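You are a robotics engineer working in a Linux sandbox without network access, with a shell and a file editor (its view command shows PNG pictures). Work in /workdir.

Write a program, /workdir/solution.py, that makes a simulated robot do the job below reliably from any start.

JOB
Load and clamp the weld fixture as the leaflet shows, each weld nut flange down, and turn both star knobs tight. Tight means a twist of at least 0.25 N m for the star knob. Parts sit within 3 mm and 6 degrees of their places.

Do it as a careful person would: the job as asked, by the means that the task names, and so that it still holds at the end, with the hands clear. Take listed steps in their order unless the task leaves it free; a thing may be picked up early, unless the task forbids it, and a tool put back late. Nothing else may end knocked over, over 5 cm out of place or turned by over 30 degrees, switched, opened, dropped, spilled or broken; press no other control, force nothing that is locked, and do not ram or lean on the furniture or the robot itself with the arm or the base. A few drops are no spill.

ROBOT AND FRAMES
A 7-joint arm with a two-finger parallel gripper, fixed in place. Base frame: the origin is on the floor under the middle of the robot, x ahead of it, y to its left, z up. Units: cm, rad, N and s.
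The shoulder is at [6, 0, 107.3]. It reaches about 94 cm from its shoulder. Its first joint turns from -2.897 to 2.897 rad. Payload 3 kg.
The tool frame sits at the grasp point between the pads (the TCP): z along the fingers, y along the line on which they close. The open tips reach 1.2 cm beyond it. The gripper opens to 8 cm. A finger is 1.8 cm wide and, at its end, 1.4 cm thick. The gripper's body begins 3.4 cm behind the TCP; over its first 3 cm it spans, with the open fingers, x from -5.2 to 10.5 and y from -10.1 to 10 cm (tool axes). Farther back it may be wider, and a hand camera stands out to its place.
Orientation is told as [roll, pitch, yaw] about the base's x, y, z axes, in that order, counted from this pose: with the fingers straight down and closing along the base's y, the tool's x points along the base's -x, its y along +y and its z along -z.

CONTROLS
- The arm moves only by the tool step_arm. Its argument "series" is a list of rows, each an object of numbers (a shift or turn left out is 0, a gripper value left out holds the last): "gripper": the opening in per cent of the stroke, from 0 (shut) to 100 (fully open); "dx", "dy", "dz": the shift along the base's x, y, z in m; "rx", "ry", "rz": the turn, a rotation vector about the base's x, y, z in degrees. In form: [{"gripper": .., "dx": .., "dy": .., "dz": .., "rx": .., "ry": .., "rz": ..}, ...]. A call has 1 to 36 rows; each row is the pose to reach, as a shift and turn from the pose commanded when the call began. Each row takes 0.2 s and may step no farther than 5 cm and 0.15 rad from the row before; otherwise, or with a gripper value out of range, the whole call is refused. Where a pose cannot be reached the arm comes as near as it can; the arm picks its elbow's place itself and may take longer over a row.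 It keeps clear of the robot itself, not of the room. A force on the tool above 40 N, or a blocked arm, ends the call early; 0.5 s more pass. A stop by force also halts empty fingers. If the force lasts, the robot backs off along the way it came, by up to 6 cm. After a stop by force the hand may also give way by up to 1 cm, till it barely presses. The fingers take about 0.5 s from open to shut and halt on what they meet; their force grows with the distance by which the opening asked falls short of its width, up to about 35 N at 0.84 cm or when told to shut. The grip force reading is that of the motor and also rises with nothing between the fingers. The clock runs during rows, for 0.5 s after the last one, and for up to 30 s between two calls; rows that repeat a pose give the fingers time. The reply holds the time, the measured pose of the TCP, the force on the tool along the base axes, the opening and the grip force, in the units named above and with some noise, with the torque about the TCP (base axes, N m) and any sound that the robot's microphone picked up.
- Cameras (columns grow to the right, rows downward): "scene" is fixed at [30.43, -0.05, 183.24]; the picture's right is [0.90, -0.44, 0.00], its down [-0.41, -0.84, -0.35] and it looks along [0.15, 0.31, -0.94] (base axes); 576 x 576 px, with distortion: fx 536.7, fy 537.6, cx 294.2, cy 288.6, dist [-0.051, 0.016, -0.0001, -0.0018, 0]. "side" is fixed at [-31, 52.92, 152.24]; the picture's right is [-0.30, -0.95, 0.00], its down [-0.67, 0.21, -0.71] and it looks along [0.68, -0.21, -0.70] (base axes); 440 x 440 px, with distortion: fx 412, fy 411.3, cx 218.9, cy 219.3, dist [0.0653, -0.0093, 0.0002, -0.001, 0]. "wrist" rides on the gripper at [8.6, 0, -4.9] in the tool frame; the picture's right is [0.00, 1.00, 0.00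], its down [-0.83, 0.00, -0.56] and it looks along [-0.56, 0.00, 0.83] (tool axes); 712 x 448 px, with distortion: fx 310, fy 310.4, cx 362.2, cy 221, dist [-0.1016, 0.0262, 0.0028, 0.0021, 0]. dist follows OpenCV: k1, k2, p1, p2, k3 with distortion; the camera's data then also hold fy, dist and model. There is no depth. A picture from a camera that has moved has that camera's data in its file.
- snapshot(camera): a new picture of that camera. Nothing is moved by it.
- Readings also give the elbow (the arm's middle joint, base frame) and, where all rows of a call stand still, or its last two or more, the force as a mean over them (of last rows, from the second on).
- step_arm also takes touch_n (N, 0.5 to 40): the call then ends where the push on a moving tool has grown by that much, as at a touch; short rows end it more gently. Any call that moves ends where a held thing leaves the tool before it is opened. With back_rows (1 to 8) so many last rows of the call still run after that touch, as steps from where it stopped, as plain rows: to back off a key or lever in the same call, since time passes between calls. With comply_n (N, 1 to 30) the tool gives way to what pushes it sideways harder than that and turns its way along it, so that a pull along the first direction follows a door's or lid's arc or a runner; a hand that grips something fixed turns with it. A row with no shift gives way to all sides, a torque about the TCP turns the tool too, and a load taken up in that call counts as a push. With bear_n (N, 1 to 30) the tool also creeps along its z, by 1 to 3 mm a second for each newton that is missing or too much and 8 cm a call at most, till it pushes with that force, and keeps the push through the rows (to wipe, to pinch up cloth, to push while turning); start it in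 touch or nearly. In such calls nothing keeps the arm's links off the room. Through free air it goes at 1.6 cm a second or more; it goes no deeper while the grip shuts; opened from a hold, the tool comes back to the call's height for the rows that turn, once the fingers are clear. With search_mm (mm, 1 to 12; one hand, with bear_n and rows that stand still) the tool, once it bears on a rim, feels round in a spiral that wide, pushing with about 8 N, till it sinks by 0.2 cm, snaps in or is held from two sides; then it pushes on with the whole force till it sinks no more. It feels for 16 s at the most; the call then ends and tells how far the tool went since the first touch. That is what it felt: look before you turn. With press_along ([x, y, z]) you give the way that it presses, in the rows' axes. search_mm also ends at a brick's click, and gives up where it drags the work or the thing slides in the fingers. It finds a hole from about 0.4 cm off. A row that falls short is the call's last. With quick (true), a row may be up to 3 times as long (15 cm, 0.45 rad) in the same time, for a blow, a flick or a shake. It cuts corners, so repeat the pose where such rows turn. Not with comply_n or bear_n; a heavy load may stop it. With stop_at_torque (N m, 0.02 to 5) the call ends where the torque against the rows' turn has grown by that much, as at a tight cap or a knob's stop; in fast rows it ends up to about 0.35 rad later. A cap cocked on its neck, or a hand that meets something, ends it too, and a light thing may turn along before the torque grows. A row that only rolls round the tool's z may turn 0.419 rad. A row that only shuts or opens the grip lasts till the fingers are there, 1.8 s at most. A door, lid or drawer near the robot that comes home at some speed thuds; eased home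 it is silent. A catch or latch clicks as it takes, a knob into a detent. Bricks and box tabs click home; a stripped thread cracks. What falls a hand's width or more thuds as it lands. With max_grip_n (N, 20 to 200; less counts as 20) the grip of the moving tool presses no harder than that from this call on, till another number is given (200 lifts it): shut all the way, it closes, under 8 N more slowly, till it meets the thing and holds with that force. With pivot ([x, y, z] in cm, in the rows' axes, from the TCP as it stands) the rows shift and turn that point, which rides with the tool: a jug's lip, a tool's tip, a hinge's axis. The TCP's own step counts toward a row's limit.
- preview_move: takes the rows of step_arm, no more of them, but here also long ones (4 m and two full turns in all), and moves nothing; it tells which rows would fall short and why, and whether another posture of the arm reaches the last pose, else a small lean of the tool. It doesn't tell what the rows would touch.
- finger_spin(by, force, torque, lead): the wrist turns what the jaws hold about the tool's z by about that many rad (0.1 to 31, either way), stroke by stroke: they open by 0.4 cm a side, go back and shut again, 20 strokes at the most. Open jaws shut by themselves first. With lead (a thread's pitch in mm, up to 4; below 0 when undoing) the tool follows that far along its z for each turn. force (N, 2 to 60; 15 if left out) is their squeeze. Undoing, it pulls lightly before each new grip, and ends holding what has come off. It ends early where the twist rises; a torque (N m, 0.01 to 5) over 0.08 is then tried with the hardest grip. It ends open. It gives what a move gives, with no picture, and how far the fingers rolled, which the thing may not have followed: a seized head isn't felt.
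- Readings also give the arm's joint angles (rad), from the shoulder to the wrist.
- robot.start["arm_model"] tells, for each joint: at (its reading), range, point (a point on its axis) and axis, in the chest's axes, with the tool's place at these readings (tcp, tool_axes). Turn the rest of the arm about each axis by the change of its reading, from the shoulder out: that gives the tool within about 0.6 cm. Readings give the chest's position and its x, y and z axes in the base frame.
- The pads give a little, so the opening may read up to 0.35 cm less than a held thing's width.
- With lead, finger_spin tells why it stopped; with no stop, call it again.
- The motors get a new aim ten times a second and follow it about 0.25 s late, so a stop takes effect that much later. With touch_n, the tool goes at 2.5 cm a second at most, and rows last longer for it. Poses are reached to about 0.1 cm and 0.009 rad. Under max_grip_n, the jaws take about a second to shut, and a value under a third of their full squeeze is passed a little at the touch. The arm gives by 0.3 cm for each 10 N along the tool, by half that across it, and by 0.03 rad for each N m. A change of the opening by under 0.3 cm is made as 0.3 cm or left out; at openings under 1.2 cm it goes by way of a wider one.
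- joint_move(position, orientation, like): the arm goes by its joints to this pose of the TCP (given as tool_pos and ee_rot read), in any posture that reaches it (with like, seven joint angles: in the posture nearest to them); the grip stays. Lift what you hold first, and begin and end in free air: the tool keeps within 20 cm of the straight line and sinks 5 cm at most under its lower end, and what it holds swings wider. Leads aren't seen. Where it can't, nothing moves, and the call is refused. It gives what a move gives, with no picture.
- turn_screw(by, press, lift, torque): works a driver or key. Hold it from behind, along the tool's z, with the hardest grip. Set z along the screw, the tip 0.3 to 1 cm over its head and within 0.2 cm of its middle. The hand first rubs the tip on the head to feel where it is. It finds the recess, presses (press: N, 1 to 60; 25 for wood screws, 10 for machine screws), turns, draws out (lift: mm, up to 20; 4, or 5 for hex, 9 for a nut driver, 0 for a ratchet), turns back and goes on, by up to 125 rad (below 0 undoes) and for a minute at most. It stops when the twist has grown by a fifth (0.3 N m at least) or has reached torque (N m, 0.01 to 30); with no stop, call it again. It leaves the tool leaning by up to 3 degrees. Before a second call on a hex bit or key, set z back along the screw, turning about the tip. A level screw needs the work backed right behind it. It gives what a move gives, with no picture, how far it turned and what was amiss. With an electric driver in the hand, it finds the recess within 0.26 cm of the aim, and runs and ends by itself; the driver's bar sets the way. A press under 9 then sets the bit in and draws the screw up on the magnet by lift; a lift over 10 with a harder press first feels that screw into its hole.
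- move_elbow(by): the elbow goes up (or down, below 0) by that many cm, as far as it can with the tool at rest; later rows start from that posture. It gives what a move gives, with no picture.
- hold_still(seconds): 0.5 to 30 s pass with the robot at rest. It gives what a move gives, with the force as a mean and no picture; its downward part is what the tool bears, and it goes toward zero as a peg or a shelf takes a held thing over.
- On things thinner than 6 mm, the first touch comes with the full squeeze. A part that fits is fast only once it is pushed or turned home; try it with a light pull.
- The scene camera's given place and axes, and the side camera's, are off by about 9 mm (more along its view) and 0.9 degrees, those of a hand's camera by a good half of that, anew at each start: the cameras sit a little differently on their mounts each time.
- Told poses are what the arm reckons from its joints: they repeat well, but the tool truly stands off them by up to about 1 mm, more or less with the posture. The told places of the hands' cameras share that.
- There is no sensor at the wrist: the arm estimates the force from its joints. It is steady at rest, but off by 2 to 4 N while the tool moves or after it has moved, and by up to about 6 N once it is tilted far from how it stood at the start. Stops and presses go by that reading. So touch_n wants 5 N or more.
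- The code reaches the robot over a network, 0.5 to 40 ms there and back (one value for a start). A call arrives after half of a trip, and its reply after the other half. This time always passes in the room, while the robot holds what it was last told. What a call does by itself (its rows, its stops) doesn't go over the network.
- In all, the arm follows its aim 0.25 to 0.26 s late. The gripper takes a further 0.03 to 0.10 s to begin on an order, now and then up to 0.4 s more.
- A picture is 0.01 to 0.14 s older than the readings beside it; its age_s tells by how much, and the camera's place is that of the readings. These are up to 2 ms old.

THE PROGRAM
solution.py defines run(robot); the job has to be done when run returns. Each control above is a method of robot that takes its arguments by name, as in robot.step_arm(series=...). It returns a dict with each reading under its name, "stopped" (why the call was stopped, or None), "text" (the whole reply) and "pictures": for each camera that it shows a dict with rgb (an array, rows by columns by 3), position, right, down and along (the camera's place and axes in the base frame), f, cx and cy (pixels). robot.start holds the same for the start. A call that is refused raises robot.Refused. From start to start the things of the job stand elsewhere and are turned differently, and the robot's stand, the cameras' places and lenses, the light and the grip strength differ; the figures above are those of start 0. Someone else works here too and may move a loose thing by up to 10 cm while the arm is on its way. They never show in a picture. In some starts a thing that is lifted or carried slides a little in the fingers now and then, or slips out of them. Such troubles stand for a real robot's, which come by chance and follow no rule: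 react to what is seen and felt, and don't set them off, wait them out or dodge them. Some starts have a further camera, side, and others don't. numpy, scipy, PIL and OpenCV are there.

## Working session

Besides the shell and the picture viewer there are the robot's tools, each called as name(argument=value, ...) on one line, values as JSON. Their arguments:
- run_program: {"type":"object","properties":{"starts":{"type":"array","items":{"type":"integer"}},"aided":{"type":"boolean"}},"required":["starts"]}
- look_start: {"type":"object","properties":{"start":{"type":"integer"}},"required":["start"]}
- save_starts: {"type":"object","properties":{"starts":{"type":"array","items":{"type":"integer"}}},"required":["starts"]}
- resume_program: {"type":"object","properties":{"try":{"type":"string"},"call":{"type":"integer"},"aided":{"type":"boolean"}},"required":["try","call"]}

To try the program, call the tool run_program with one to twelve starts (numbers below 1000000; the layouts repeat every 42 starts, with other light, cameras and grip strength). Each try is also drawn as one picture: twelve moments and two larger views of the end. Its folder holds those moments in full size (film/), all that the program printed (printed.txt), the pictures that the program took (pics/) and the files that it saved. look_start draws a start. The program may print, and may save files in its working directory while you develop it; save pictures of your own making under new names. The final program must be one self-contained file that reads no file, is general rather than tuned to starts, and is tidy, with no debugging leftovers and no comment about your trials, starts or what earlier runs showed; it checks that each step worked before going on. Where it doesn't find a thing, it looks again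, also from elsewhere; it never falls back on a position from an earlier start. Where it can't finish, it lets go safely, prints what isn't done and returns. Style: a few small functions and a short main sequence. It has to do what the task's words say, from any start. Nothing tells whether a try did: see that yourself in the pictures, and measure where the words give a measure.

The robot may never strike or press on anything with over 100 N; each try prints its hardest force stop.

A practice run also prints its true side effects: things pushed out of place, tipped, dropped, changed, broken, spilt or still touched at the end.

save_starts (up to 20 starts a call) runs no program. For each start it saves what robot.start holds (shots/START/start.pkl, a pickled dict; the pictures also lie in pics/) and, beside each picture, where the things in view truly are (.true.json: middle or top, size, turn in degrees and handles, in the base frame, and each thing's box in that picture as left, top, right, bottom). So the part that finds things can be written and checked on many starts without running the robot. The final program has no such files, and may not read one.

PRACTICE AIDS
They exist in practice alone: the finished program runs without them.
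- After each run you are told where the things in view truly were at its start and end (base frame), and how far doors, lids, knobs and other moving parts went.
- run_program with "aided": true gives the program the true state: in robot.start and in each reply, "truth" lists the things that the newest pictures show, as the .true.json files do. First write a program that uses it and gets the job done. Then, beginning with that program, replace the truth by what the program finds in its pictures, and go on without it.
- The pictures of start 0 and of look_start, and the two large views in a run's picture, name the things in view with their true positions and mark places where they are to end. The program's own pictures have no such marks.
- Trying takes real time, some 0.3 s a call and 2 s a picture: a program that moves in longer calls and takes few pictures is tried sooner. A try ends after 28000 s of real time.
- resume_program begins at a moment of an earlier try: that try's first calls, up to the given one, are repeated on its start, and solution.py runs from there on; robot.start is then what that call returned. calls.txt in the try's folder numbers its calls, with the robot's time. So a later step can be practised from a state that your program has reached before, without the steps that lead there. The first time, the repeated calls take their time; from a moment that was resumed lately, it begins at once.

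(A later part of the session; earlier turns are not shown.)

run_program(starts=[331,332,333,334,340,345,350,356,365,370])

```text
start 331: the program ran to its end; ended at 1463 s after 593 calls; force stops 1, the hardest at 40 N; side effects: none; picture: runs/048_start331/film.png
truly, at the start (base frame, cm): backing block middle [32.1, 83.2, 76.0], turned 127.0 degrees; hinge pillar middle [25.5, 32.4, 74.9], turned 134.0 degrees; door stay bracket middle [81.4, 25.5, 75.9], turned -54.0 degrees; pilot pin middle [43.1, 75.6, 76.5], turned 46.0 degrees; hinge doubler middle [32.7, 36.9, 74.7], turned 117.0 degrees; angle cleat middle [50.9, 54.0, 75.2], turned -140.0 degrees; clamp strap middle [57.3, 12.2, 74.6], turned 152.0 degrees; pilot pin middle [40.3, 34.2, 76.5], turned 69.0 degrees; hinge doubler middle [26.1, 57.0, 74.7], turned 14.0 degrees; angle cleat middle [77.0, 36.5, 75.2], turned 62.0 degrees; clamp strap middle [62.9, 18.5, 74.6], turned -133.0 degrees; weld nut middle [17.5, 71.6, 74.5], turned 123.0 degrees; weld nut middle [-1.0, 55.8, 74.5], turned -52.0 degrees; weld nut middle [41.9, 59.5, 74.5], turned -95.0 degrees; weld nut middle [48.4, 59.7, 74.5], turned 92.0 degrees; star knob middle [71.4, 17.9, 75.0], turned -125.0 degrees
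truly, at the end (base frame, cm): backing block middle [47.0, 39.9, 77.4], turned 135.0 degrees; hinge pillar middle [46.9, 39.9, 77.2], turned 135.0 degrees; door stay bracket middle [47.0, 39.8, 79.0], turned -45.0 degrees; pilot pin middle [54.3, 32.7, 78.3], turned 15.0 degrees; hinge doubler middle [42.9, 44.0, 77.8], turned 135.0 degrees; angle cleat middle [40.1, 41.3, 77.7], turned -46.0 degrees; clamp strap middle [58.1, 33.1, 78.8], turned -45.0 degrees; pilot pin middle [39.7, 47.2, 78.3], turned 96.0 degrees; hinge doubler middle [51.1, 35.8, 77.8], turned -45.0 degrees; angle cleat middle [48.3, 33.1, 77.7], turned -45.0 degrees; clamp strap middle [40.1, 51.1, 78.8], turned -44.0 degrees; weld nut middle [44.0, 43.0, 78.9], turned 75.0 degrees; weld nut middle [50.1, 36.9, 78.9], turned -106.0 degrees; weld nut middle [41.8, 45.1, 78.9], turned -164.0 degrees; weld nut middle [52.2, 34.7, 78.9], turned 75.0 degrees; star knob middle [59.0, 33.9, 80.4], turned -85.0 degrees
pin: the grip missed the pin
strap: the way down to the strap is blocked
The fixture is loaded and both knobs are tight.

start 332: the program ran to its end; ended at 1082 s after 484 calls; force stops 0; side effects: none; picture: runs/048_start332/film.png
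truly, at the start (base frame, cm): backing block middle [32.2, 62.2, 76.0], turned 132.0 degrees; hinge pillar middle [32.9, 18.4, 74.9], turned -46.0 degrees; door stay bracket middle [64.6, 17.2, 75.9], turned 162.0 degrees; pilot pin middle [17.9, 61.7, 76.5], turned 120.0 degrees; hinge doubler middle [23.3, 54.5, 74.7], turned 75.0 degrees; angle cleat middle [49.7, 12.5, 75.2], turned 137.0 degrees; clamp strap middle [27.2, 38.2, 74.6], turned -146.0 degrees; pilot pin middle [43.8, 49.8, 76.5], turned 175.0 degrees; hinge doubler middle [6.9, 54.3, 74.7], turned -176.0 degrees; angle cleat middle [59.3, 36.0, 75.2], turned 123.0 degrees; clamp strap middle [73.2, 13.9, 74.6], turned -21.0 degrees; weld nut middle [14.3, 46.1, 74.5], turned 53.0 degrees; weld nut middle [28.6, 49.9, 74.5], turned 146.0 degrees; weld nut middle [16.5, 67.7, 74.5], turned -56.0 degrees; weld nut middle [40.2, 73.0, 74.5], turned -31.0 degrees; star knob middle [65.8, 6.1, 75.0], turned -77.0 degrees
truly, at the end (base frame, cm): backing block middle [43.5, 36.4, 77.4], turned 135.0 degrees; hinge pillar middle [43.5, 36.4, 77.2], turned -45.0 degrees; door stay bracket middle [43.5, 36.5, 79.0], turned -45.0 degrees; pilot pin middle [50.8, 29.2, 78.3], turned 75.0 degrees; hinge doubler middle [39.4, 40.5, 77.8], turned 135.0 degrees; angle cleat middle [36.6, 37.7, 77.7], turned -45.0 degrees; clamp strap middle [54.6, 29.5, 78.8], turned -45.0 degrees; pilot pin middle [36.2, 43.7, 78.3], turned 128.0 degrees; hinge doubler middle [47.6, 32.4, 77.8], turned 135.0 degrees; angle cleat middle [44.8, 29.5, 77.7], turned -45.0 degrees; clamp strap middle [36.7, 47.6, 78.8], turned -45.0 degrees; weld nut middle [40.4, 39.5, 78.9], turned 15.0 degrees; weld nut middle [38.3,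 41.6, 78.9], turned 135.0 degrees; weld nut middle [46.6, 33.3, 78.9], turned -105.0 degrees; weld nut middle [48.7, 31.3, 78.9], turned -105.0 degrees; star knob middle [55.5, 30.3, 80.4], turned -100.0 degrees
nut: the nut is not where it was
The fixture is loaded and both knobs are tight.

start 333: the program ran to its end; ended at 985 s after 461 calls; force stops 0; side effects: none; picture: runs/048_start333/film.png
truly, at the start (base frame, cm): backing block middle [14.2, 44.1, 76.0], turned 78.0 degrees; hinge pillar middle [26.3, 27.7, 74.9], turned -33.0 degrees; door stay bracket middle [47.0, 7.7, 75.9], turned -76.0 degrees; pilot pin middle [7.4, 42.2, 76.5], turned -32.0 degrees; hinge doubler middle [26.7, 79.8, 74.7], turned -88.0 degrees; angle cleat middle [67.0, 10.2, 75.2], turned -166.0 degrees; clamp strap middle [51.9, 21.0, 74.6], turned 23.0 degrees; pilot pin middle [10.0, 73.0, 76.5], turned 123.0 degrees; hinge doubler middle [34.1, 70.1, 74.7], turned 27.0 degrees; angle cleat middle [60.1, -2.3, 75.2], turned -133.0 degrees; clamp strap middle [81.4, 16.9, 74.6], turned -3.0 degrees; weld nut middle [10.6, 57.6, 74.5], turned 159.0 degrees; weld nut middle [12.5, 68.9, 74.5], turned -96.0 degrees; weld nut middle [0.5, 53.3, 74.5], turned -66.0 degrees; weld nut middle [26.7, 67.5, 74.5], turned 106.0 degrees; star knob middle [51.2, 12.9, 75.0], turned 47.0 degrees
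truly, at the end (base frame, cm): backing block middle [40.0, 39.9, 77.4], turned -45.0 degrees; hinge pillar middle [39.9, 39.9, 77.2], turned -45.0 degrees; door stay bracket middle [40.0, 39.8, 79.0], turned -45.0 degrees; pilot pin middle [32.7, 47.2, 78.3], turned -47.0 degrees; hinge doubler middle [44.0, 35.9, 77.8], turned 135.0 degrees; angle cleat middle [41.3, 33.1, 77.7], turned -45.0 degrees; clamp strap middle [33.1, 51.1, 78.8], turned -45.0 degrees; pilot pin middle [47.2, 32.7, 78.3], turned 79.0 degrees; hinge doubler middle [35.8, 44.1, 77.8], turned -45.0 degrees; angle cleat middle [33.1, 41.3, 77.7], turned -43.0 degrees; clamp strap middle [51.2, 33.1, 78.8], turned -45.0 degrees; weld nut middle [37.0, 42.9, 78.9], turned 135.0 degrees; weld nut middle [43.0, 37.0, 78.9], turned -105.0 degrees; weld nut middle [45.1, 34.8, 78.9], turned -105.0 degrees; weld nut middle [34.8, 45.2, 78.9], turned 75.0 degrees; star knob middle [33.9, 52.0, 80.4], turned 114.0 degrees
nut: the nut is not held square
The fixture is loaded and both knobs are tight.

start 334: the simulator could not run this start; take another

start 340: the program ran to its end; ended at 1027 s after 467 calls; force stops 0; side effects: none; picture: runs/048_start340/film.png
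truly, at the start (base frame, cm): backing block middle [78.4, 34.8, 76.0], turned 141.0 degrees; hinge pillar middle [45.4, -1.8, 74.9], turned -93.0 degrees; door stay bracket middle [81.2, -29.9, 75.9], turned 95.0 degrees; pilot pin middle [52.5, 0.4, 76.5], turned 58.0 degrees; hinge doubler middle [62.0, 25.0, 74.7], turned -82.0 degrees; angle cleat middle [68.6, -39.9, 75.2], turned 148.0 degrees; clamp strap middle [43.4, -31.6, 74.6], turned -54.0 degrees; pilot pin middle [40.1, 15.9, 76.5], turned -10.0 degrees; hinge doubler middle [64.8, 39.5, 74.7], turned -40.0 degrees; angle cleat middle [56.5, -23.4, 75.2], turned -139.0 degrees; clamp strap middle [50.0, -47.3, 74.6], turned 72.0 degrees; weld nut middle [72.6, 30.2, 74.5], turned 96.0 degrees; weld nut middle [52.1, 42.0, 74.5], turned -84.0 degrees; weld nut middle [54.8, 33.2, 74.5], turned -68.0 degrees; weld nut middle [41.7, 23.9, 74.5], turned -137.0 degrees; star knob middle [64.4, -20.2, 75.0], turned 43.0 degrees
truly, at the end (base frame, cm): backing block middle [61.4, 0.1, 77.4], turned 90.0 degrees; hinge pillar middle [61.4, 0.0, 77.2], turned -90.0 degrees; door stay bracket middle [61.4, 0.0, 79.0], turned -89.0 degrees; pilot pin middle [61.5, 10.3, 78.3], turned 103.0 degrees; hinge doubler middle [61.4, -5.7, 77.8], turned -90.0 degrees; angle cleat middle [57.6, -5.8, 77.7], turned -90.0 degrees; clamp strap middle [64.6, 12.8, 78.8], turned -90.0 degrees; pilot pin middle [61.5, -10.3, 78.3], turned -42.0 degrees; hinge doubler middle [61.4, 5.8, 77.8], turned -90.0 degrees; angle cleat middle [57.6, 5.8, 77.7], turned -90.0 degrees; clamp strap middle [64.5, -12.8, 78.8], turned -90.0 degrees; weld nut middle [61.4, -4.3, 78.9], turned 30.0 degrees; weld nut middle [61.5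, -7.2, 78.9], turned -150.0 degrees; weld nut middle [61.4, 4.3, 78.9], turned -90.0 degrees; weld nut middle [61.4, 7.3, 78.9], turned -150.0 degrees; star knob middle [65.7, 12.8, 80.4], turned 10.0 degrees
nut: the nut is not where it was
The fixture is loaded and both knobs are tight.

start 345: the program ran to its end; ended at 1077 s after 472 calls; force stops 0; side effects: none; picture: runs/048_start345/film.png
truly, at the start (base frame, cm): backing block middle [17.5, 82.9, 76.0], turned 151.0 degrees; hinge pillar middle [34.5, 35.8, 74.9], turned -45.0 degrees; door stay bracket middle [82.4, 31.8, 75.9], turned 133.0 degrees; pilot pin middle [40.3, 77.7, 76.5], turned -172.0 degrees; hinge doubler middle [21.0, 39.5, 74.7], turned -51.0 degrees; angle cleat middle [62.5, 51.2, 75.2], turned 179.0 degrees; clamp strap middle [64.3, 13.4, 74.6], turned -108.0 degrees; pilot pin middle [51.2, 56.2, 76.5], turned 149.0 degrees; hinge doubler middle [20.7, 50.4, 74.7], turned -127.0 degrees; angle cleat middle [68.8, 25.6, 75.2], turned -119.0 degrees; clamp strap middle [52.0, 26.8, 74.6], turned -133.0 degrees; weld nut middle [36.1, 44.0, 74.5], turned -161.0 degrees; weld nut middle [44.0, 66.8, 74.5], turned -141.0 degrees; weld nut middle [31.3, 71.5, 74.5], turned -151.0 degrees; weld nut middle [9.6, 67.0, 74.5], turned 16.0 degrees; star knob middle [73.9, 8.4, 75.0], turned -11.0 degrees
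truly, at the end (base frame, cm): backing block middle [50.5, 43.5, 77.4], turned 135.0 degrees; hinge pillar middle [50.5, 43.5, 77.2], turned -45.0 degrees; door stay bracket middle [50.4, 43.5, 79.0], turned -45.0 degrees; pilot pin middle [57.8, 36.2, 78.3], turned 83.0 degrees; hinge doubler middle [54.7, 39.4, 77.8], turned -45.0 degrees; angle cleat middle [51.9, 36.6, 77.7], turned -45.0 degrees; clamp strap middle [43.6, 54.6, 78.8], turned -45.0 degrees; pilot pin middle [43.2, 50.8, 78.3], turned 72.0 degrees; hinge doubler middle [46.5, 47.6, 77.8], turned 135.0 degrees; angle cleat middle [43.7, 44.8, 77.7], turned -45.0 degrees; clamp strap middle [61.7, 36.5, 78.8], turned -45.0 degrees; weld nut middle [45.4, 48.7, 78.9], turned 135.0 degrees; weld nut middle [47.5, 46.5, 78.9], turned 135.0 degrees; weld nut middle [53.6, 40.4, 78.9], turned -165.0 degrees; weld nut middle [55.7, 38.3, 78.9], turned -46.0 degrees; star knob middle [62.6, 37.4, 80.4], turned -31.0 degrees
The fixture is loaded and both knobs are tight.

start 350: the program ran to its end; ended at 1209 s after 533 calls; force stops 0; side effects: none; picture: runs/048_start350/film.png
truly, at the start (base frame, cm): backing block middle [40.4, 28.7, 76.0], turned 112.0 degrees; hinge pillar middle [40.3, -8.1, 74.9], turned -92.0 degrees; door stay bracket middle [54.9, -30.9, 75.9], turned 86.0 degrees; pilot pin middle [48.1, 13.1, 76.5], turned -105.0 degrees; hinge doubler middle [60.8, 27.0, 74.7], turned 47.0 degrees; angle cleat middle [46.5, -57.1, 75.2], turned 113.0 degrees; clamp strap middle [41.4, -49.3, 74.6], turned -115.0 degrees; pilot pin middle [64.0, -10.4, 76.5], turned 18.0 degrees; hinge doubler middle [50.1, 27.6, 74.7], turned -22.0 degrees; angle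 cleat middle [34.4, -37.8, 75.2], turned -68.0 degrees; clamp strap middle [46.7, -35.5, 74.6], turned -174.0 degrees; weld nut middle [65.9, 11.1, 74.5], turned 90.0 degrees; weld nut middle [30.7, -9.0, 74.5], turned -43.0 degrees; weld nut middle [60.2, 11.9, 74.5], turned -23.0 degrees; weld nut middle [36.5, 18.4, 74.5], turned -24.0 degrees; star knob middle [29.8, -29.4, 75.0], turned -150.0 degrees
truly, at the end (base frame, cm): backing block middle [51.5, -10.0, 77.4], turned 90.0 degrees; hinge pillar middle [51.5, -10.1, 77.2], turned -90.0 degrees; door stay bracket middle [51.4, -10.1, 79.0], turned -90.0 degrees; pilot pin middle [51.5, 0.3, 78.3], turned -101.0 degrees; hinge doubler middle [51.5, -15.7, 77.8], turned 90.0 degrees; angle cleat middle [47.6, -15.7, 77.7], turned -90.0 degrees; clamp strap middle [54.6, -22.8, 78.8], turned -90.0 degrees; pilot pin middle [51.5, -20.3, 78.3], turned 17.0 degrees; hinge doubler middle [51.5, -4.2, 77.8], turned -90.0 degrees; angle cleat middle [47.5, -4.1, 77.7], turned -90.0 degrees; clamp strap middle [54.6, 2.7, 78.8], turned -90.0 degrees; weld nut middle [51.5, -17.2, 78.9], turned 30.0 degrees; weld nut middle [51.6, -14.3, 78.9], turned -30.0 degrees; weld nut middle [51.5, -5.6, 78.9], turned -29.0 degrees; weld nut middle [51.5, -2.7, 78.9], turned -90.0 degrees; star knob middle [55.7, 2.8, 80.4], turned -69.0 degrees
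pillar: the way down to the pillar is blocked
knob: the knob is not held square
The fixture is loaded and both knobs are tight.

start 356: the program ran to its end; ended at 1085 s after 463 calls; force stops 1, the hardest at 40 N; side effects: none; picture: runs/048_start356/film.png
truly, at the start (base frame, cm): backing block middle [26.1, 65.2, 76.0], turned 53.0 degrees; hinge pillar middle [34.1, 43.5, 74.9], turned -43.0 degrees; door stay bracket middle [70.0, 28.3, 75.9], turned 178.0 degrees; pilot pin middle [21.1, 42.5, 76.5], turned 94.0 degrees; hinge doubler middle [34.8, 76.7, 74.7], turned -138.0 degrees; angle cleat middle [57.2, 31.3, 75.2], turned -31.0 degrees; clamp strap middle [61.0, 52.4, 74.6], turned 48.0 degrees; pilot pin middle [14.8, 79.6, 76.5], turned -138.0 degrees; hinge doubler middle [2.6, 63.1, 74.7], turned -46.0 degrees; angle cleat middle [68.0, 1.9, 75.2], turned 125.0 degrees; clamp strap middle [55.5, 19.1, 74.6], turned 37.0 degrees; weld nut middle [16.0, 67.9, 74.5], turned 78.0 degrees; weld nut middle [22.5, 74.6, 74.5], turned 95.0 degrees; weld nut middle [26.7, 40.3, 74.5], turned 33.0 degrees; weld nut middle [24.1, 58.4, 74.5], turned 26.0 degrees; star knob middle [39.1, 26.5, 75.0], turned -57.0 degrees
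truly, at the end (base frame, cm): backing block middle [47.0, 47.0, 77.4], turned -45.0 degrees; hinge pillar middle [46.9, 47.0, 77.2], turned -45.0 degrees; door stay bracket middle [47.0, 46.9, 79.0], turned -45.0 degrees; pilot pin middle [39.7, 54.3, 78.3], turned 110.0 degrees; hinge doubler middle [51.1, 42.9, 77.8], turned 135.0 degrees; angle cleat middle [48.3, 40.2, 77.7], turned -45.0 degrees; clamp strap middle [58.1, 40.1, 78.8], turned -45.0 degrees; pilot pin middle [54.3, 39.7, 78.3], turned -152.0 degrees; hinge doubler middle [42.9, 51.1, 77.8], turned -45.0 degrees; angle cleat middle [40.2, 48.3, 77.7], turned -45.0 degrees; clamp strap middle [40.1, 58.2, 78.8], turned -45.0 degrees; weld nut middle [52.1, 41.8, 78.9], turned 15.0 degrees; weld nut middle [50.1, 44.0, 78.9], turned 75.0 degrees; weld nut middle [44.0, 50.0, 78.9], turned 15.0 degrees; weld nut middle [41.8, 52.2, 78.9], turned 14.0 degrees; star knob middle [40.9, 59.0, 80.4], turned -117.0 degrees
The fixture is loaded and both knobs are tight.

start 365: the program ran to its end; ended at 1119 s after 523 calls; force stops 0; side effects: none; picture: runs/048_start365/film.png
truly, at the start (base frame, cm): backing block middle [70.6, 43.2, 76.0], turned 64.0 degrees; hinge pillar middle [44.7, 10.5, 74.9], turned 72.0 degrees; door stay bracket middle [57.0, -26.5, 75.9], turned 75.0 degrees; pilot pin middle [56.7, 31.9, 76.5], turned -74.0 degrees; hinge doubler middle [47.7, 32.7, 74.7], turned 143.0 degrees; angle cleat middle [50.5, -27.2, 75.2], turned 72.0 degrees; clamp strap middle [46.5, -38.8, 74.6], turned -21.0 degrees; pilot pin middle [55.9, 17.9, 76.5], turned -113.0 degrees; hinge doubler middle [45.3, 42.6, 74.7], turned 149.0 degrees; angle cleat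 middle [66.4, -30.9, 75.2], turned 106.0 degrees; clamp strap middle [36.4, -36.6, 74.6], turned -48.0 degrees; weld nut middle [66.6, 8.3, 74.5], turned 110.0 degrees; weld nut middle [60.7, 31.0, 74.5], turned 87.0 degrees; weld nut middle [71.9, 27.7, 74.5], turned -45.0 degrees; weld nut middle [34.8, 16.7, 74.5], turned 99.0 degrees; star knob middle [42.3, -26.3, 75.0], turned -85.0 degrees
truly, at the end (base frame, cm): backing block middle [56.5, -5.1, 77.4], turned 90.0 degrees; hinge pillar middle [56.5, -5.0, 77.2], turned 90.0 degrees; door stay bracket middle [56.5, -5.1, 79.0], turned -90.0 degrees; pilot pin middle [56.5, -15.3, 78.3], turned -99.0 degrees; hinge doubler middle [56.5, 0.8, 77.8], turned 90.0 degrees; angle cleat middle [52.6, 0.7, 77.7], turned -90.0 degrees; clamp strap middle [59.6, 7.7, 78.8], turned -90.0 degrees; pilot pin middle [56.5, 5.3, 78.3], turned -97.0 degrees; hinge doubler middle [56.5, -10.8, 77.8], turned 90.0 degrees; angle cleat middle [52.6, -10.8, 77.7], turned -90.0 degrees; clamp strap middle [59.6, -17.7, 78.8], turned -90.0 degrees; weld nut middle [56.5, -12.3, 78.9], turned 150.0 degrees; weld nut middle [56.5, -0.7, 78.9], turned 30.0 degrees; weld nut middle [56.5, -9.4, 78.9], turned -90.0 degrees; weld nut middle [56.5, 2.2, 78.9], turned 90.0 degrees; star knob middle [60.7, 7.8, 80.4], turned -169.0 degrees
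pin: the pin didn't come up
nut: the nut didn't come up
nut: a move stopped in row 4: the held thing left the tool
bracket: the bracket is not where it was
strap: a move stopped in row 4: the held thing left the tool
The fixture is loaded and both knobs are tight.

start 370: the program ran to its end; ended at 552 s after 241 calls; force stops 0; side effects: none; picture: runs/048_start370/film.png
truly, at the start (base frame, cm): backing block middle [13.5, 66.2, 76.0], turned 2.0 degrees; hinge pillar middle [27.0, 37.3, 74.9], turned 132.0 degrees; door stay bracket middle [58.8, 8.2, 75.9], turned -42.0 degrees; pilot pin middle [37.0, 70.9, 76.5], turned 150.0 degrees; hinge doubler middle [9.8, 41.3, 74.7], turned -119.0 degrees; angle cleat middle [61.8, 16.3, 75.2], turned -74.0 degrees; clamp strap middle [72.9, 20.3, 74.6], turned 171.0 degrees; pilot pin middle [36.4, 77.9, 76.5], turned 128.0 degrees; hinge doubler middle [9.5, 58.4, 74.7], turned -78.0 degrees; angle cleat middle [53.6, 18.4, 75.2], turned -30.0 degrees; clamp strap middle [31.2, 21.5, 74.6], turned -149.0 degrees; weld nut middle [4.8, 47.5, 74.5], turned 100.0 degrees; weld nut middle [20.6, 65.7, 74.5], turned -154.0 degrees; weld nut middle [23.6, 70.5, 74.5], turned 42.0 degrees; weld nut middle [20.2, 31.6, 74.5], turned -169.0 degrees; star knob middle [48.5, 14.6, 75.0], turned 68.0 degrees
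truly, at the end (base frame, cm): backing block middle [40.0, 39.9, 77.4], turned -45.0 degrees; hinge pillar middle [40.0, 40.0, 77.2], turned 135.0 degrees; door stay bracket middle [40.0, 40.0, 79.0], turned -45.0 degrees; pilot pin middle [32.7, 47.2, 78.3], turned 105.0 degrees; hinge doubler middle [35.9, 44.1, 77.8], turned 135.0 degrees; angle cleat middle [61.8, 16.3, 75.2], turned -74.0 degrees; clamp strap middle [72.9, 20.3, 74.6], turned 171.0 degrees; pilot pin middle [47.2, 32.7, 78.3], turned 66.0 degrees; hinge doubler middle [44.1, 35.8, 77.8], turned -45.0 degrees; angle cleat middle [27.4, 34.1, 75.2], turned -119.0 degrees; clamp strap middle [31.2, 21.5, 74.6], turned -149.0 degrees; weld nut middle [43.0, 36.9, 79.0], turned 75.0 degrees; weld nut middle [45.1, 34.7, 79.0], turned 135.0 degrees; weld nut middle [37.0, 43.0, 79.0], turned 76.0 degrees; weld nut middle [34.9, 45.1, 79.0], turned -166.0 degrees; star knob middle [48.5, 14.6, 75.0], turned 68.0 degrees
pillar: the pillar is not where it was
cleat: the cleat won't go down
cleat: the arm can't get up
cleat: the arm can't get up
cleat: the arm can't get up
cleat: the arm can't get up
cleat: the arm can't get up
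cleat: the arm can't get up
cleat: the arm can't get up
cleat: the arm can't get up
cleat: the arm can't get up
cleat: the arm can't get up
cleat: the arm can't get up
cleat: the arm can't get up
cleat: the arm can't get up
cleat: the arm can't get up
cleat: the arm can't get up
Stopped, because a cleat could not be loaded. Not done: cleat, cleat, strap, strap, knob, knob.
```

```bash
cd /workdir && ls runs/048_start370 runs/048_start370/film; tail -50 runs/048_start370/calls.txt; cat runs/048_start370/printed.txt | head -40; ls runs/048_start370/pics | tail -20
```

```text
runs/048_start370:
calls.txt
film
film.png
pics
printed.txt
solution.py

runs/048_start370/film:
00_0s.png
01_24s.png
02_42s.png
03_91s.png
04_110s.png
05_142s.png
06_228s.png
07_276s.png
08_328s.png
09_392s.png
10_467s.png
11_552s.png
192 431.8 s step_arm
193 432.7 s step_arm
194 432.7 s snapshot
195 436.0 s step_arm
196 436.1 s snapshot
197 438.9 s step_arm
198 439.9 s step_arm
199 440.6 s step_arm
200 441.6 s step_arm
201 444.0 s step_arm
202 444.0 s snapshot
203 449.8 s step_arm
204 466.9 s step_arm
205 483.6 s step_arm
206 484.5 s step_arm
207 484.5 s snapshot
208 490.3 s step_arm
209 499.5 s step_arm
210 505.5 s step_arm
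211 506.5 s step_arm
212 506.5 s snapshot
213 512.2 s step_arm
214 519.3 s step_arm
215 525.9 s step_arm
216 526.9 s step_arm
217 527.6 s step_arm
218 528.3 s step_arm
219 532.6 s step_arm
220 533.8 s move_elbow
221 536.3 s step_arm
222 537.2 s step_arm
223 538.2 s step_arm
224 539.3 s move_elbow
225 540.6 s step_arm
226 541.3 s step_arm
227 542.0 s step_arm
228 542.8 s step_arm
229 543.5 s step_arm
230 544.2 s step_arm
231 544.9 s step_arm
232 545.6 s step_arm
233 546.3 s step_arm
234 547.1 s step_arm
235 547.8 s step_arm
236 548.5 s step_arm
237 549.2 s step_arm
238 549.9 s step_arm
239 550.6 s step_arm
240 551.4 s step_arm
241 552.1 s step_arm
pillar: the pillar is not where it was
cleat: the cleat won't go down
cleat: the arm can't get up
cleat: the arm can't get up
cleat: the arm can't get up
cleat: the arm can't get up
cleat: the arm can't get up
cleat: the arm can't get up
cleat: the arm can't get up
cleat: the arm can't get up
cleat: the arm can't get up
cleat: the arm can't get up
cleat: the arm can't get up
cleat: the arm can't get up
cleat: the arm can't get up
cleat: the arm can't get up
cleat: the arm can't get up
Stopped, because a cleat could not be loaded. Not done: cleat, cleat, strap, strap, knob, knob.
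199_wrist.json
199_wrist.png
205_wrist.json
205_wrist.png
211_wrist.json
211_wrist.png
213_wrist.json
213_wrist.png
219_wrist.json
219_wrist.png
223_wrist.json
223_wrist.png
226_wrist.json
226_wrist.png
232_wrist.json
232_wrist.png
238_wrist.json
238_wrist.png
244_wrist.json
244_wrist.png
```

View /workdir/runs/048_start370/film.png

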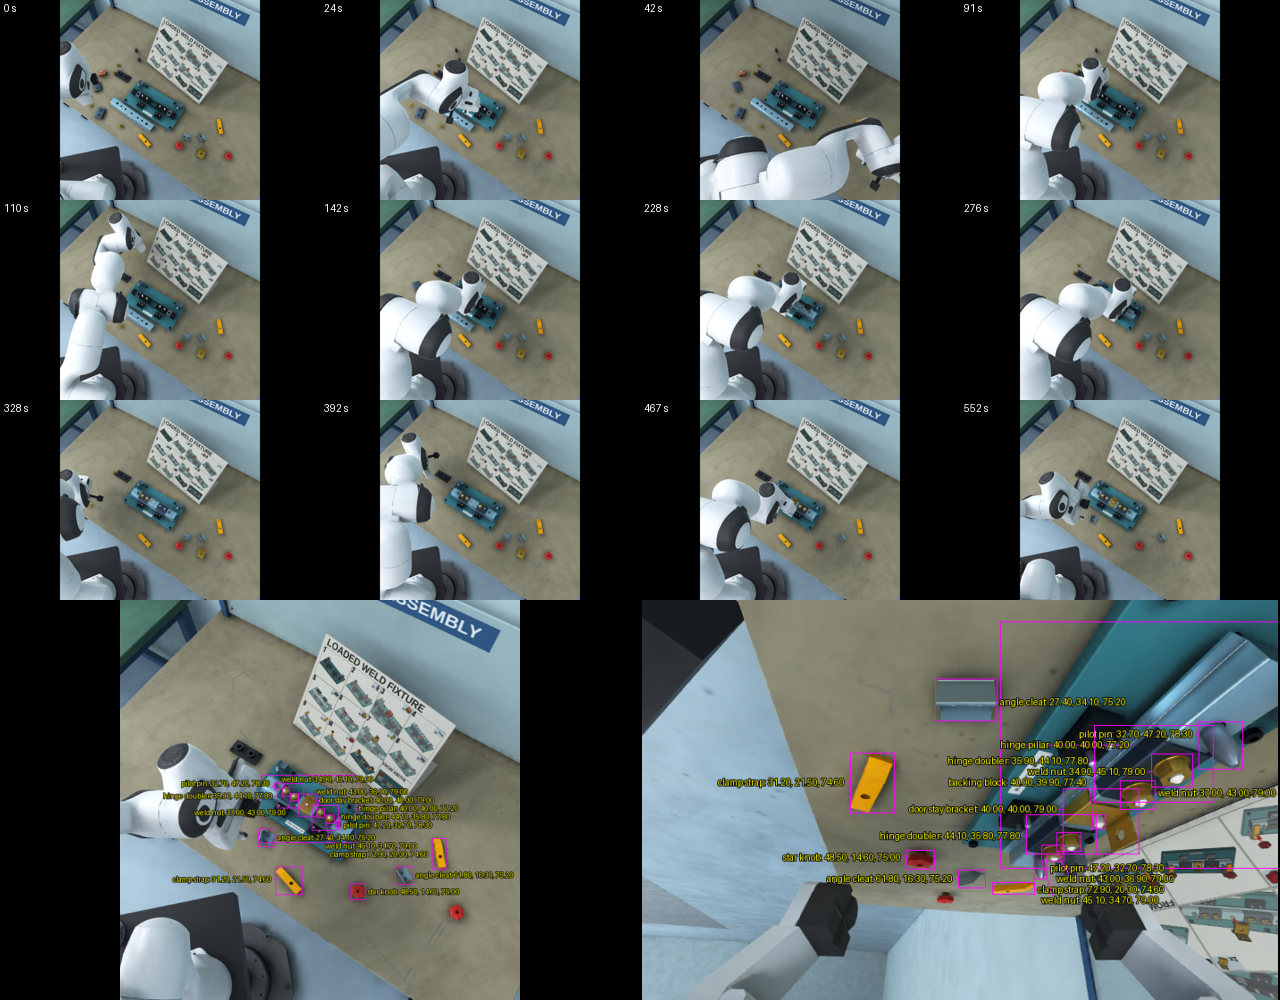

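```bash
cd /workdir && wc -l src/*; cat src/30*.py
```

```text
  250 src/10_geometry.py
  190 src/20_vision.py
  221 src/25_find.py
  126 src/30_arm.py
  302 src/35_plan.py
  449 src/40_job.py
   67 src/90_dev.py
 1605 total


# ---------------------------------------------------------------- the arm

DOWN = pose(turn=(0, PI, 0))        # fingers straight down, closing along y


class Setback(Exception):
    """A step didn't go as it should."""


class Stuck(Exception):
    """The job can't be taken any further."""


def need(ok, otherwise):
    if not ok:
        raise Setback(otherwise)


def bearing(point):
    return np.arctan2(point[1] - SHOULDER[1], point[0] - SHOULDER[0])


def wrist_turn(T):
    """A tool pose's yaw against its bearing, in the range that the last joint covers."""
    M = T @ DOWN
    return (np.arctan2(M[1, 0] - M[0, 1], M[0, 0] + M[1, 1]) - bearing(T[:3, 3]) + 0.75 * PI) % (2 * PI) - 0.75 * PI


def leeway(T):
    """How far the wrist stays inside what the arm can stretch and fold to, with the tool at T (cm)."""
    wrist = apply(T, (0, 0, -20.7)) - SHOULDER
    x, y, z = wrist @ T[:3, :3]
    return min(71.6 - np.hypot(np.hypot(x, y) - 8.8, z), norm(wrist[:2]) - 31)


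def outward(T):
    """The level direction from the shoulder to T."""
    return np.array([np.cos(bearing(T[:3, 3])), np.sin(bearing(T[:3, 3])), 0])


def radius(point):
    return norm((point - SHOULDER)[..., :2], axis=-1)


def between(A, B, step):
    """Tool poses from A to B in a straight line, turning the way that the wrist allows."""
    ends = []
    for T in (A, B):
        yaw = wrist_turn(T) + bearing(T[:3, 3])
        ends.append(np.r_[T[:3, 3], turn_of(T @ DOWN @ spin(-yaw)), yaw])
    change = ends[1] - ends[0]
    n = int(max(norm(change[:3]) / step, norm(change[3:]) / 0.13)) + 1
    return [pose(x[:3], x[3:6]) @ spin(x[6]) @ DOWN for x in np.linspace(*ends, n + 1)[1:]]


def facing(target, distance, yaw, lean):
    """The tool pose from which the hand camera looks at a point; lean makes its view more oblique."""
    T = pose(target) @ spin(yaw) @ pose(turn=(0, -lean, 0)) @ DOWN
    return T @ pose(-apply(LENS, (0, 0, distance)))


class Arm:
    """pose is where the tool is; aim is where it has been told to be, which the rows count from."""

    def __init__(self, robot):
        self.robot, self.mount = robot, np.eye(4)
        self.note(robot.start)
        self.aim = self.pose

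    def note(self, reply):
        self.reply, self.opening = reply, reply["gripper_width"]
        self.pose = pose(reply["tool_pos"], Rotation.from_euler("xyz", reply["ee_rot"]).as_rotvec()) @ DOWN

    @property
    def twisted(self):
        """Whether the shoulder or the wrist has swung far round from the usual posture."""
        return abs(self.reply["joint angles"][2]) > 1.4 or abs(self.reply["joint angles"][4]) > 2.2

    def call(self, control, **arguments):
        try:
            self.note(control(**arguments))
        except self.robot.Refused as refusal:
            raise Setback(f"a move was refused ({refusal})") from None

    def send(self, path, opening=None, **options):
        """One call through the poses; tells whether the tool got to the last one unstopped."""
        steps = [np.r_[(T - self.aim)[:3, 3] / 100, np.degrees(turn_of(T @ inv(self.aim)))] for T in path]
        rows = [dict(zip(("dx", "dy", "dz", "rx", "ry", "rz"), step.tolist())) for step in steps]
        if opening is not None:
            rows[0]["gripper"] = float(np.clip(opening / 8 * 100, 0, 100))
        self.call(self.robot.step_arm, series=rows, **options)
        done = not self.reply["stopped"] and apart(path[-1], self.pose, 5 * np.eye(3)) < 0.7
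        self.aim = path[-1] if done and "bear_n" not in options else self.pose
        return done

    def move(self, *goals, opening=None, step=4.0, **options):
        """Go through the poses in straight lines; tells whether the tool got to the last one unstopped."""
        path = [T for A, B in zip((self.aim, *goals), goals) if not np.allclose(A, B) for T in between(A, B, step)]
        while path:
            turns = np.cumsum([norm(turn_of(B @ inv(A))) for A, B in zip([self.aim] + path, path[:36])])
            n = np.sum(turns < 2.9)
            if not self.send(path[:n], opening, **options):
                return False
            if not options:
                self.aim = between(self.aim, self.pose, norm((self.aim - self.pose)[:3, 3]) / 2.5 + 1e-9)[0]
                if 0.5 < abs(self.reply["joint angles"][2]) < 1.6:
                    self.call(self.robot.move_elbow, by=20)
            path = path[n:]
        return True

    def untwist(self, T):
        """Go by the joints to a pose in free air, ending in the usual posture."""
        log('note untwist', self.reply["joint angles"], self.pose[:3, 3])
        self.call(self.robot.joint_move, position=T[:3, 3].tolist(),
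                  orientation=Rotation.from_matrix((T @ DOWN)[:3, :3]).as_euler("xyz").tolist(),
                  like=[float(bearing(T[:3, 3])), 0, 0, 2.2, 0, 1, -float(wrist_turn(T))])
        log('note untwisted', self.reply["joint angles"], self.pose[:3, 3])
        self.aim = self.pose

    def grip(self, opening, force=200):
        return self.send([self.aim], opening, max_grip_n=force)

    def look(self):
        return View(self.robot.snapshot(camera="wrist")["pictures"]["wrist"], self.mount, self.opening)
```

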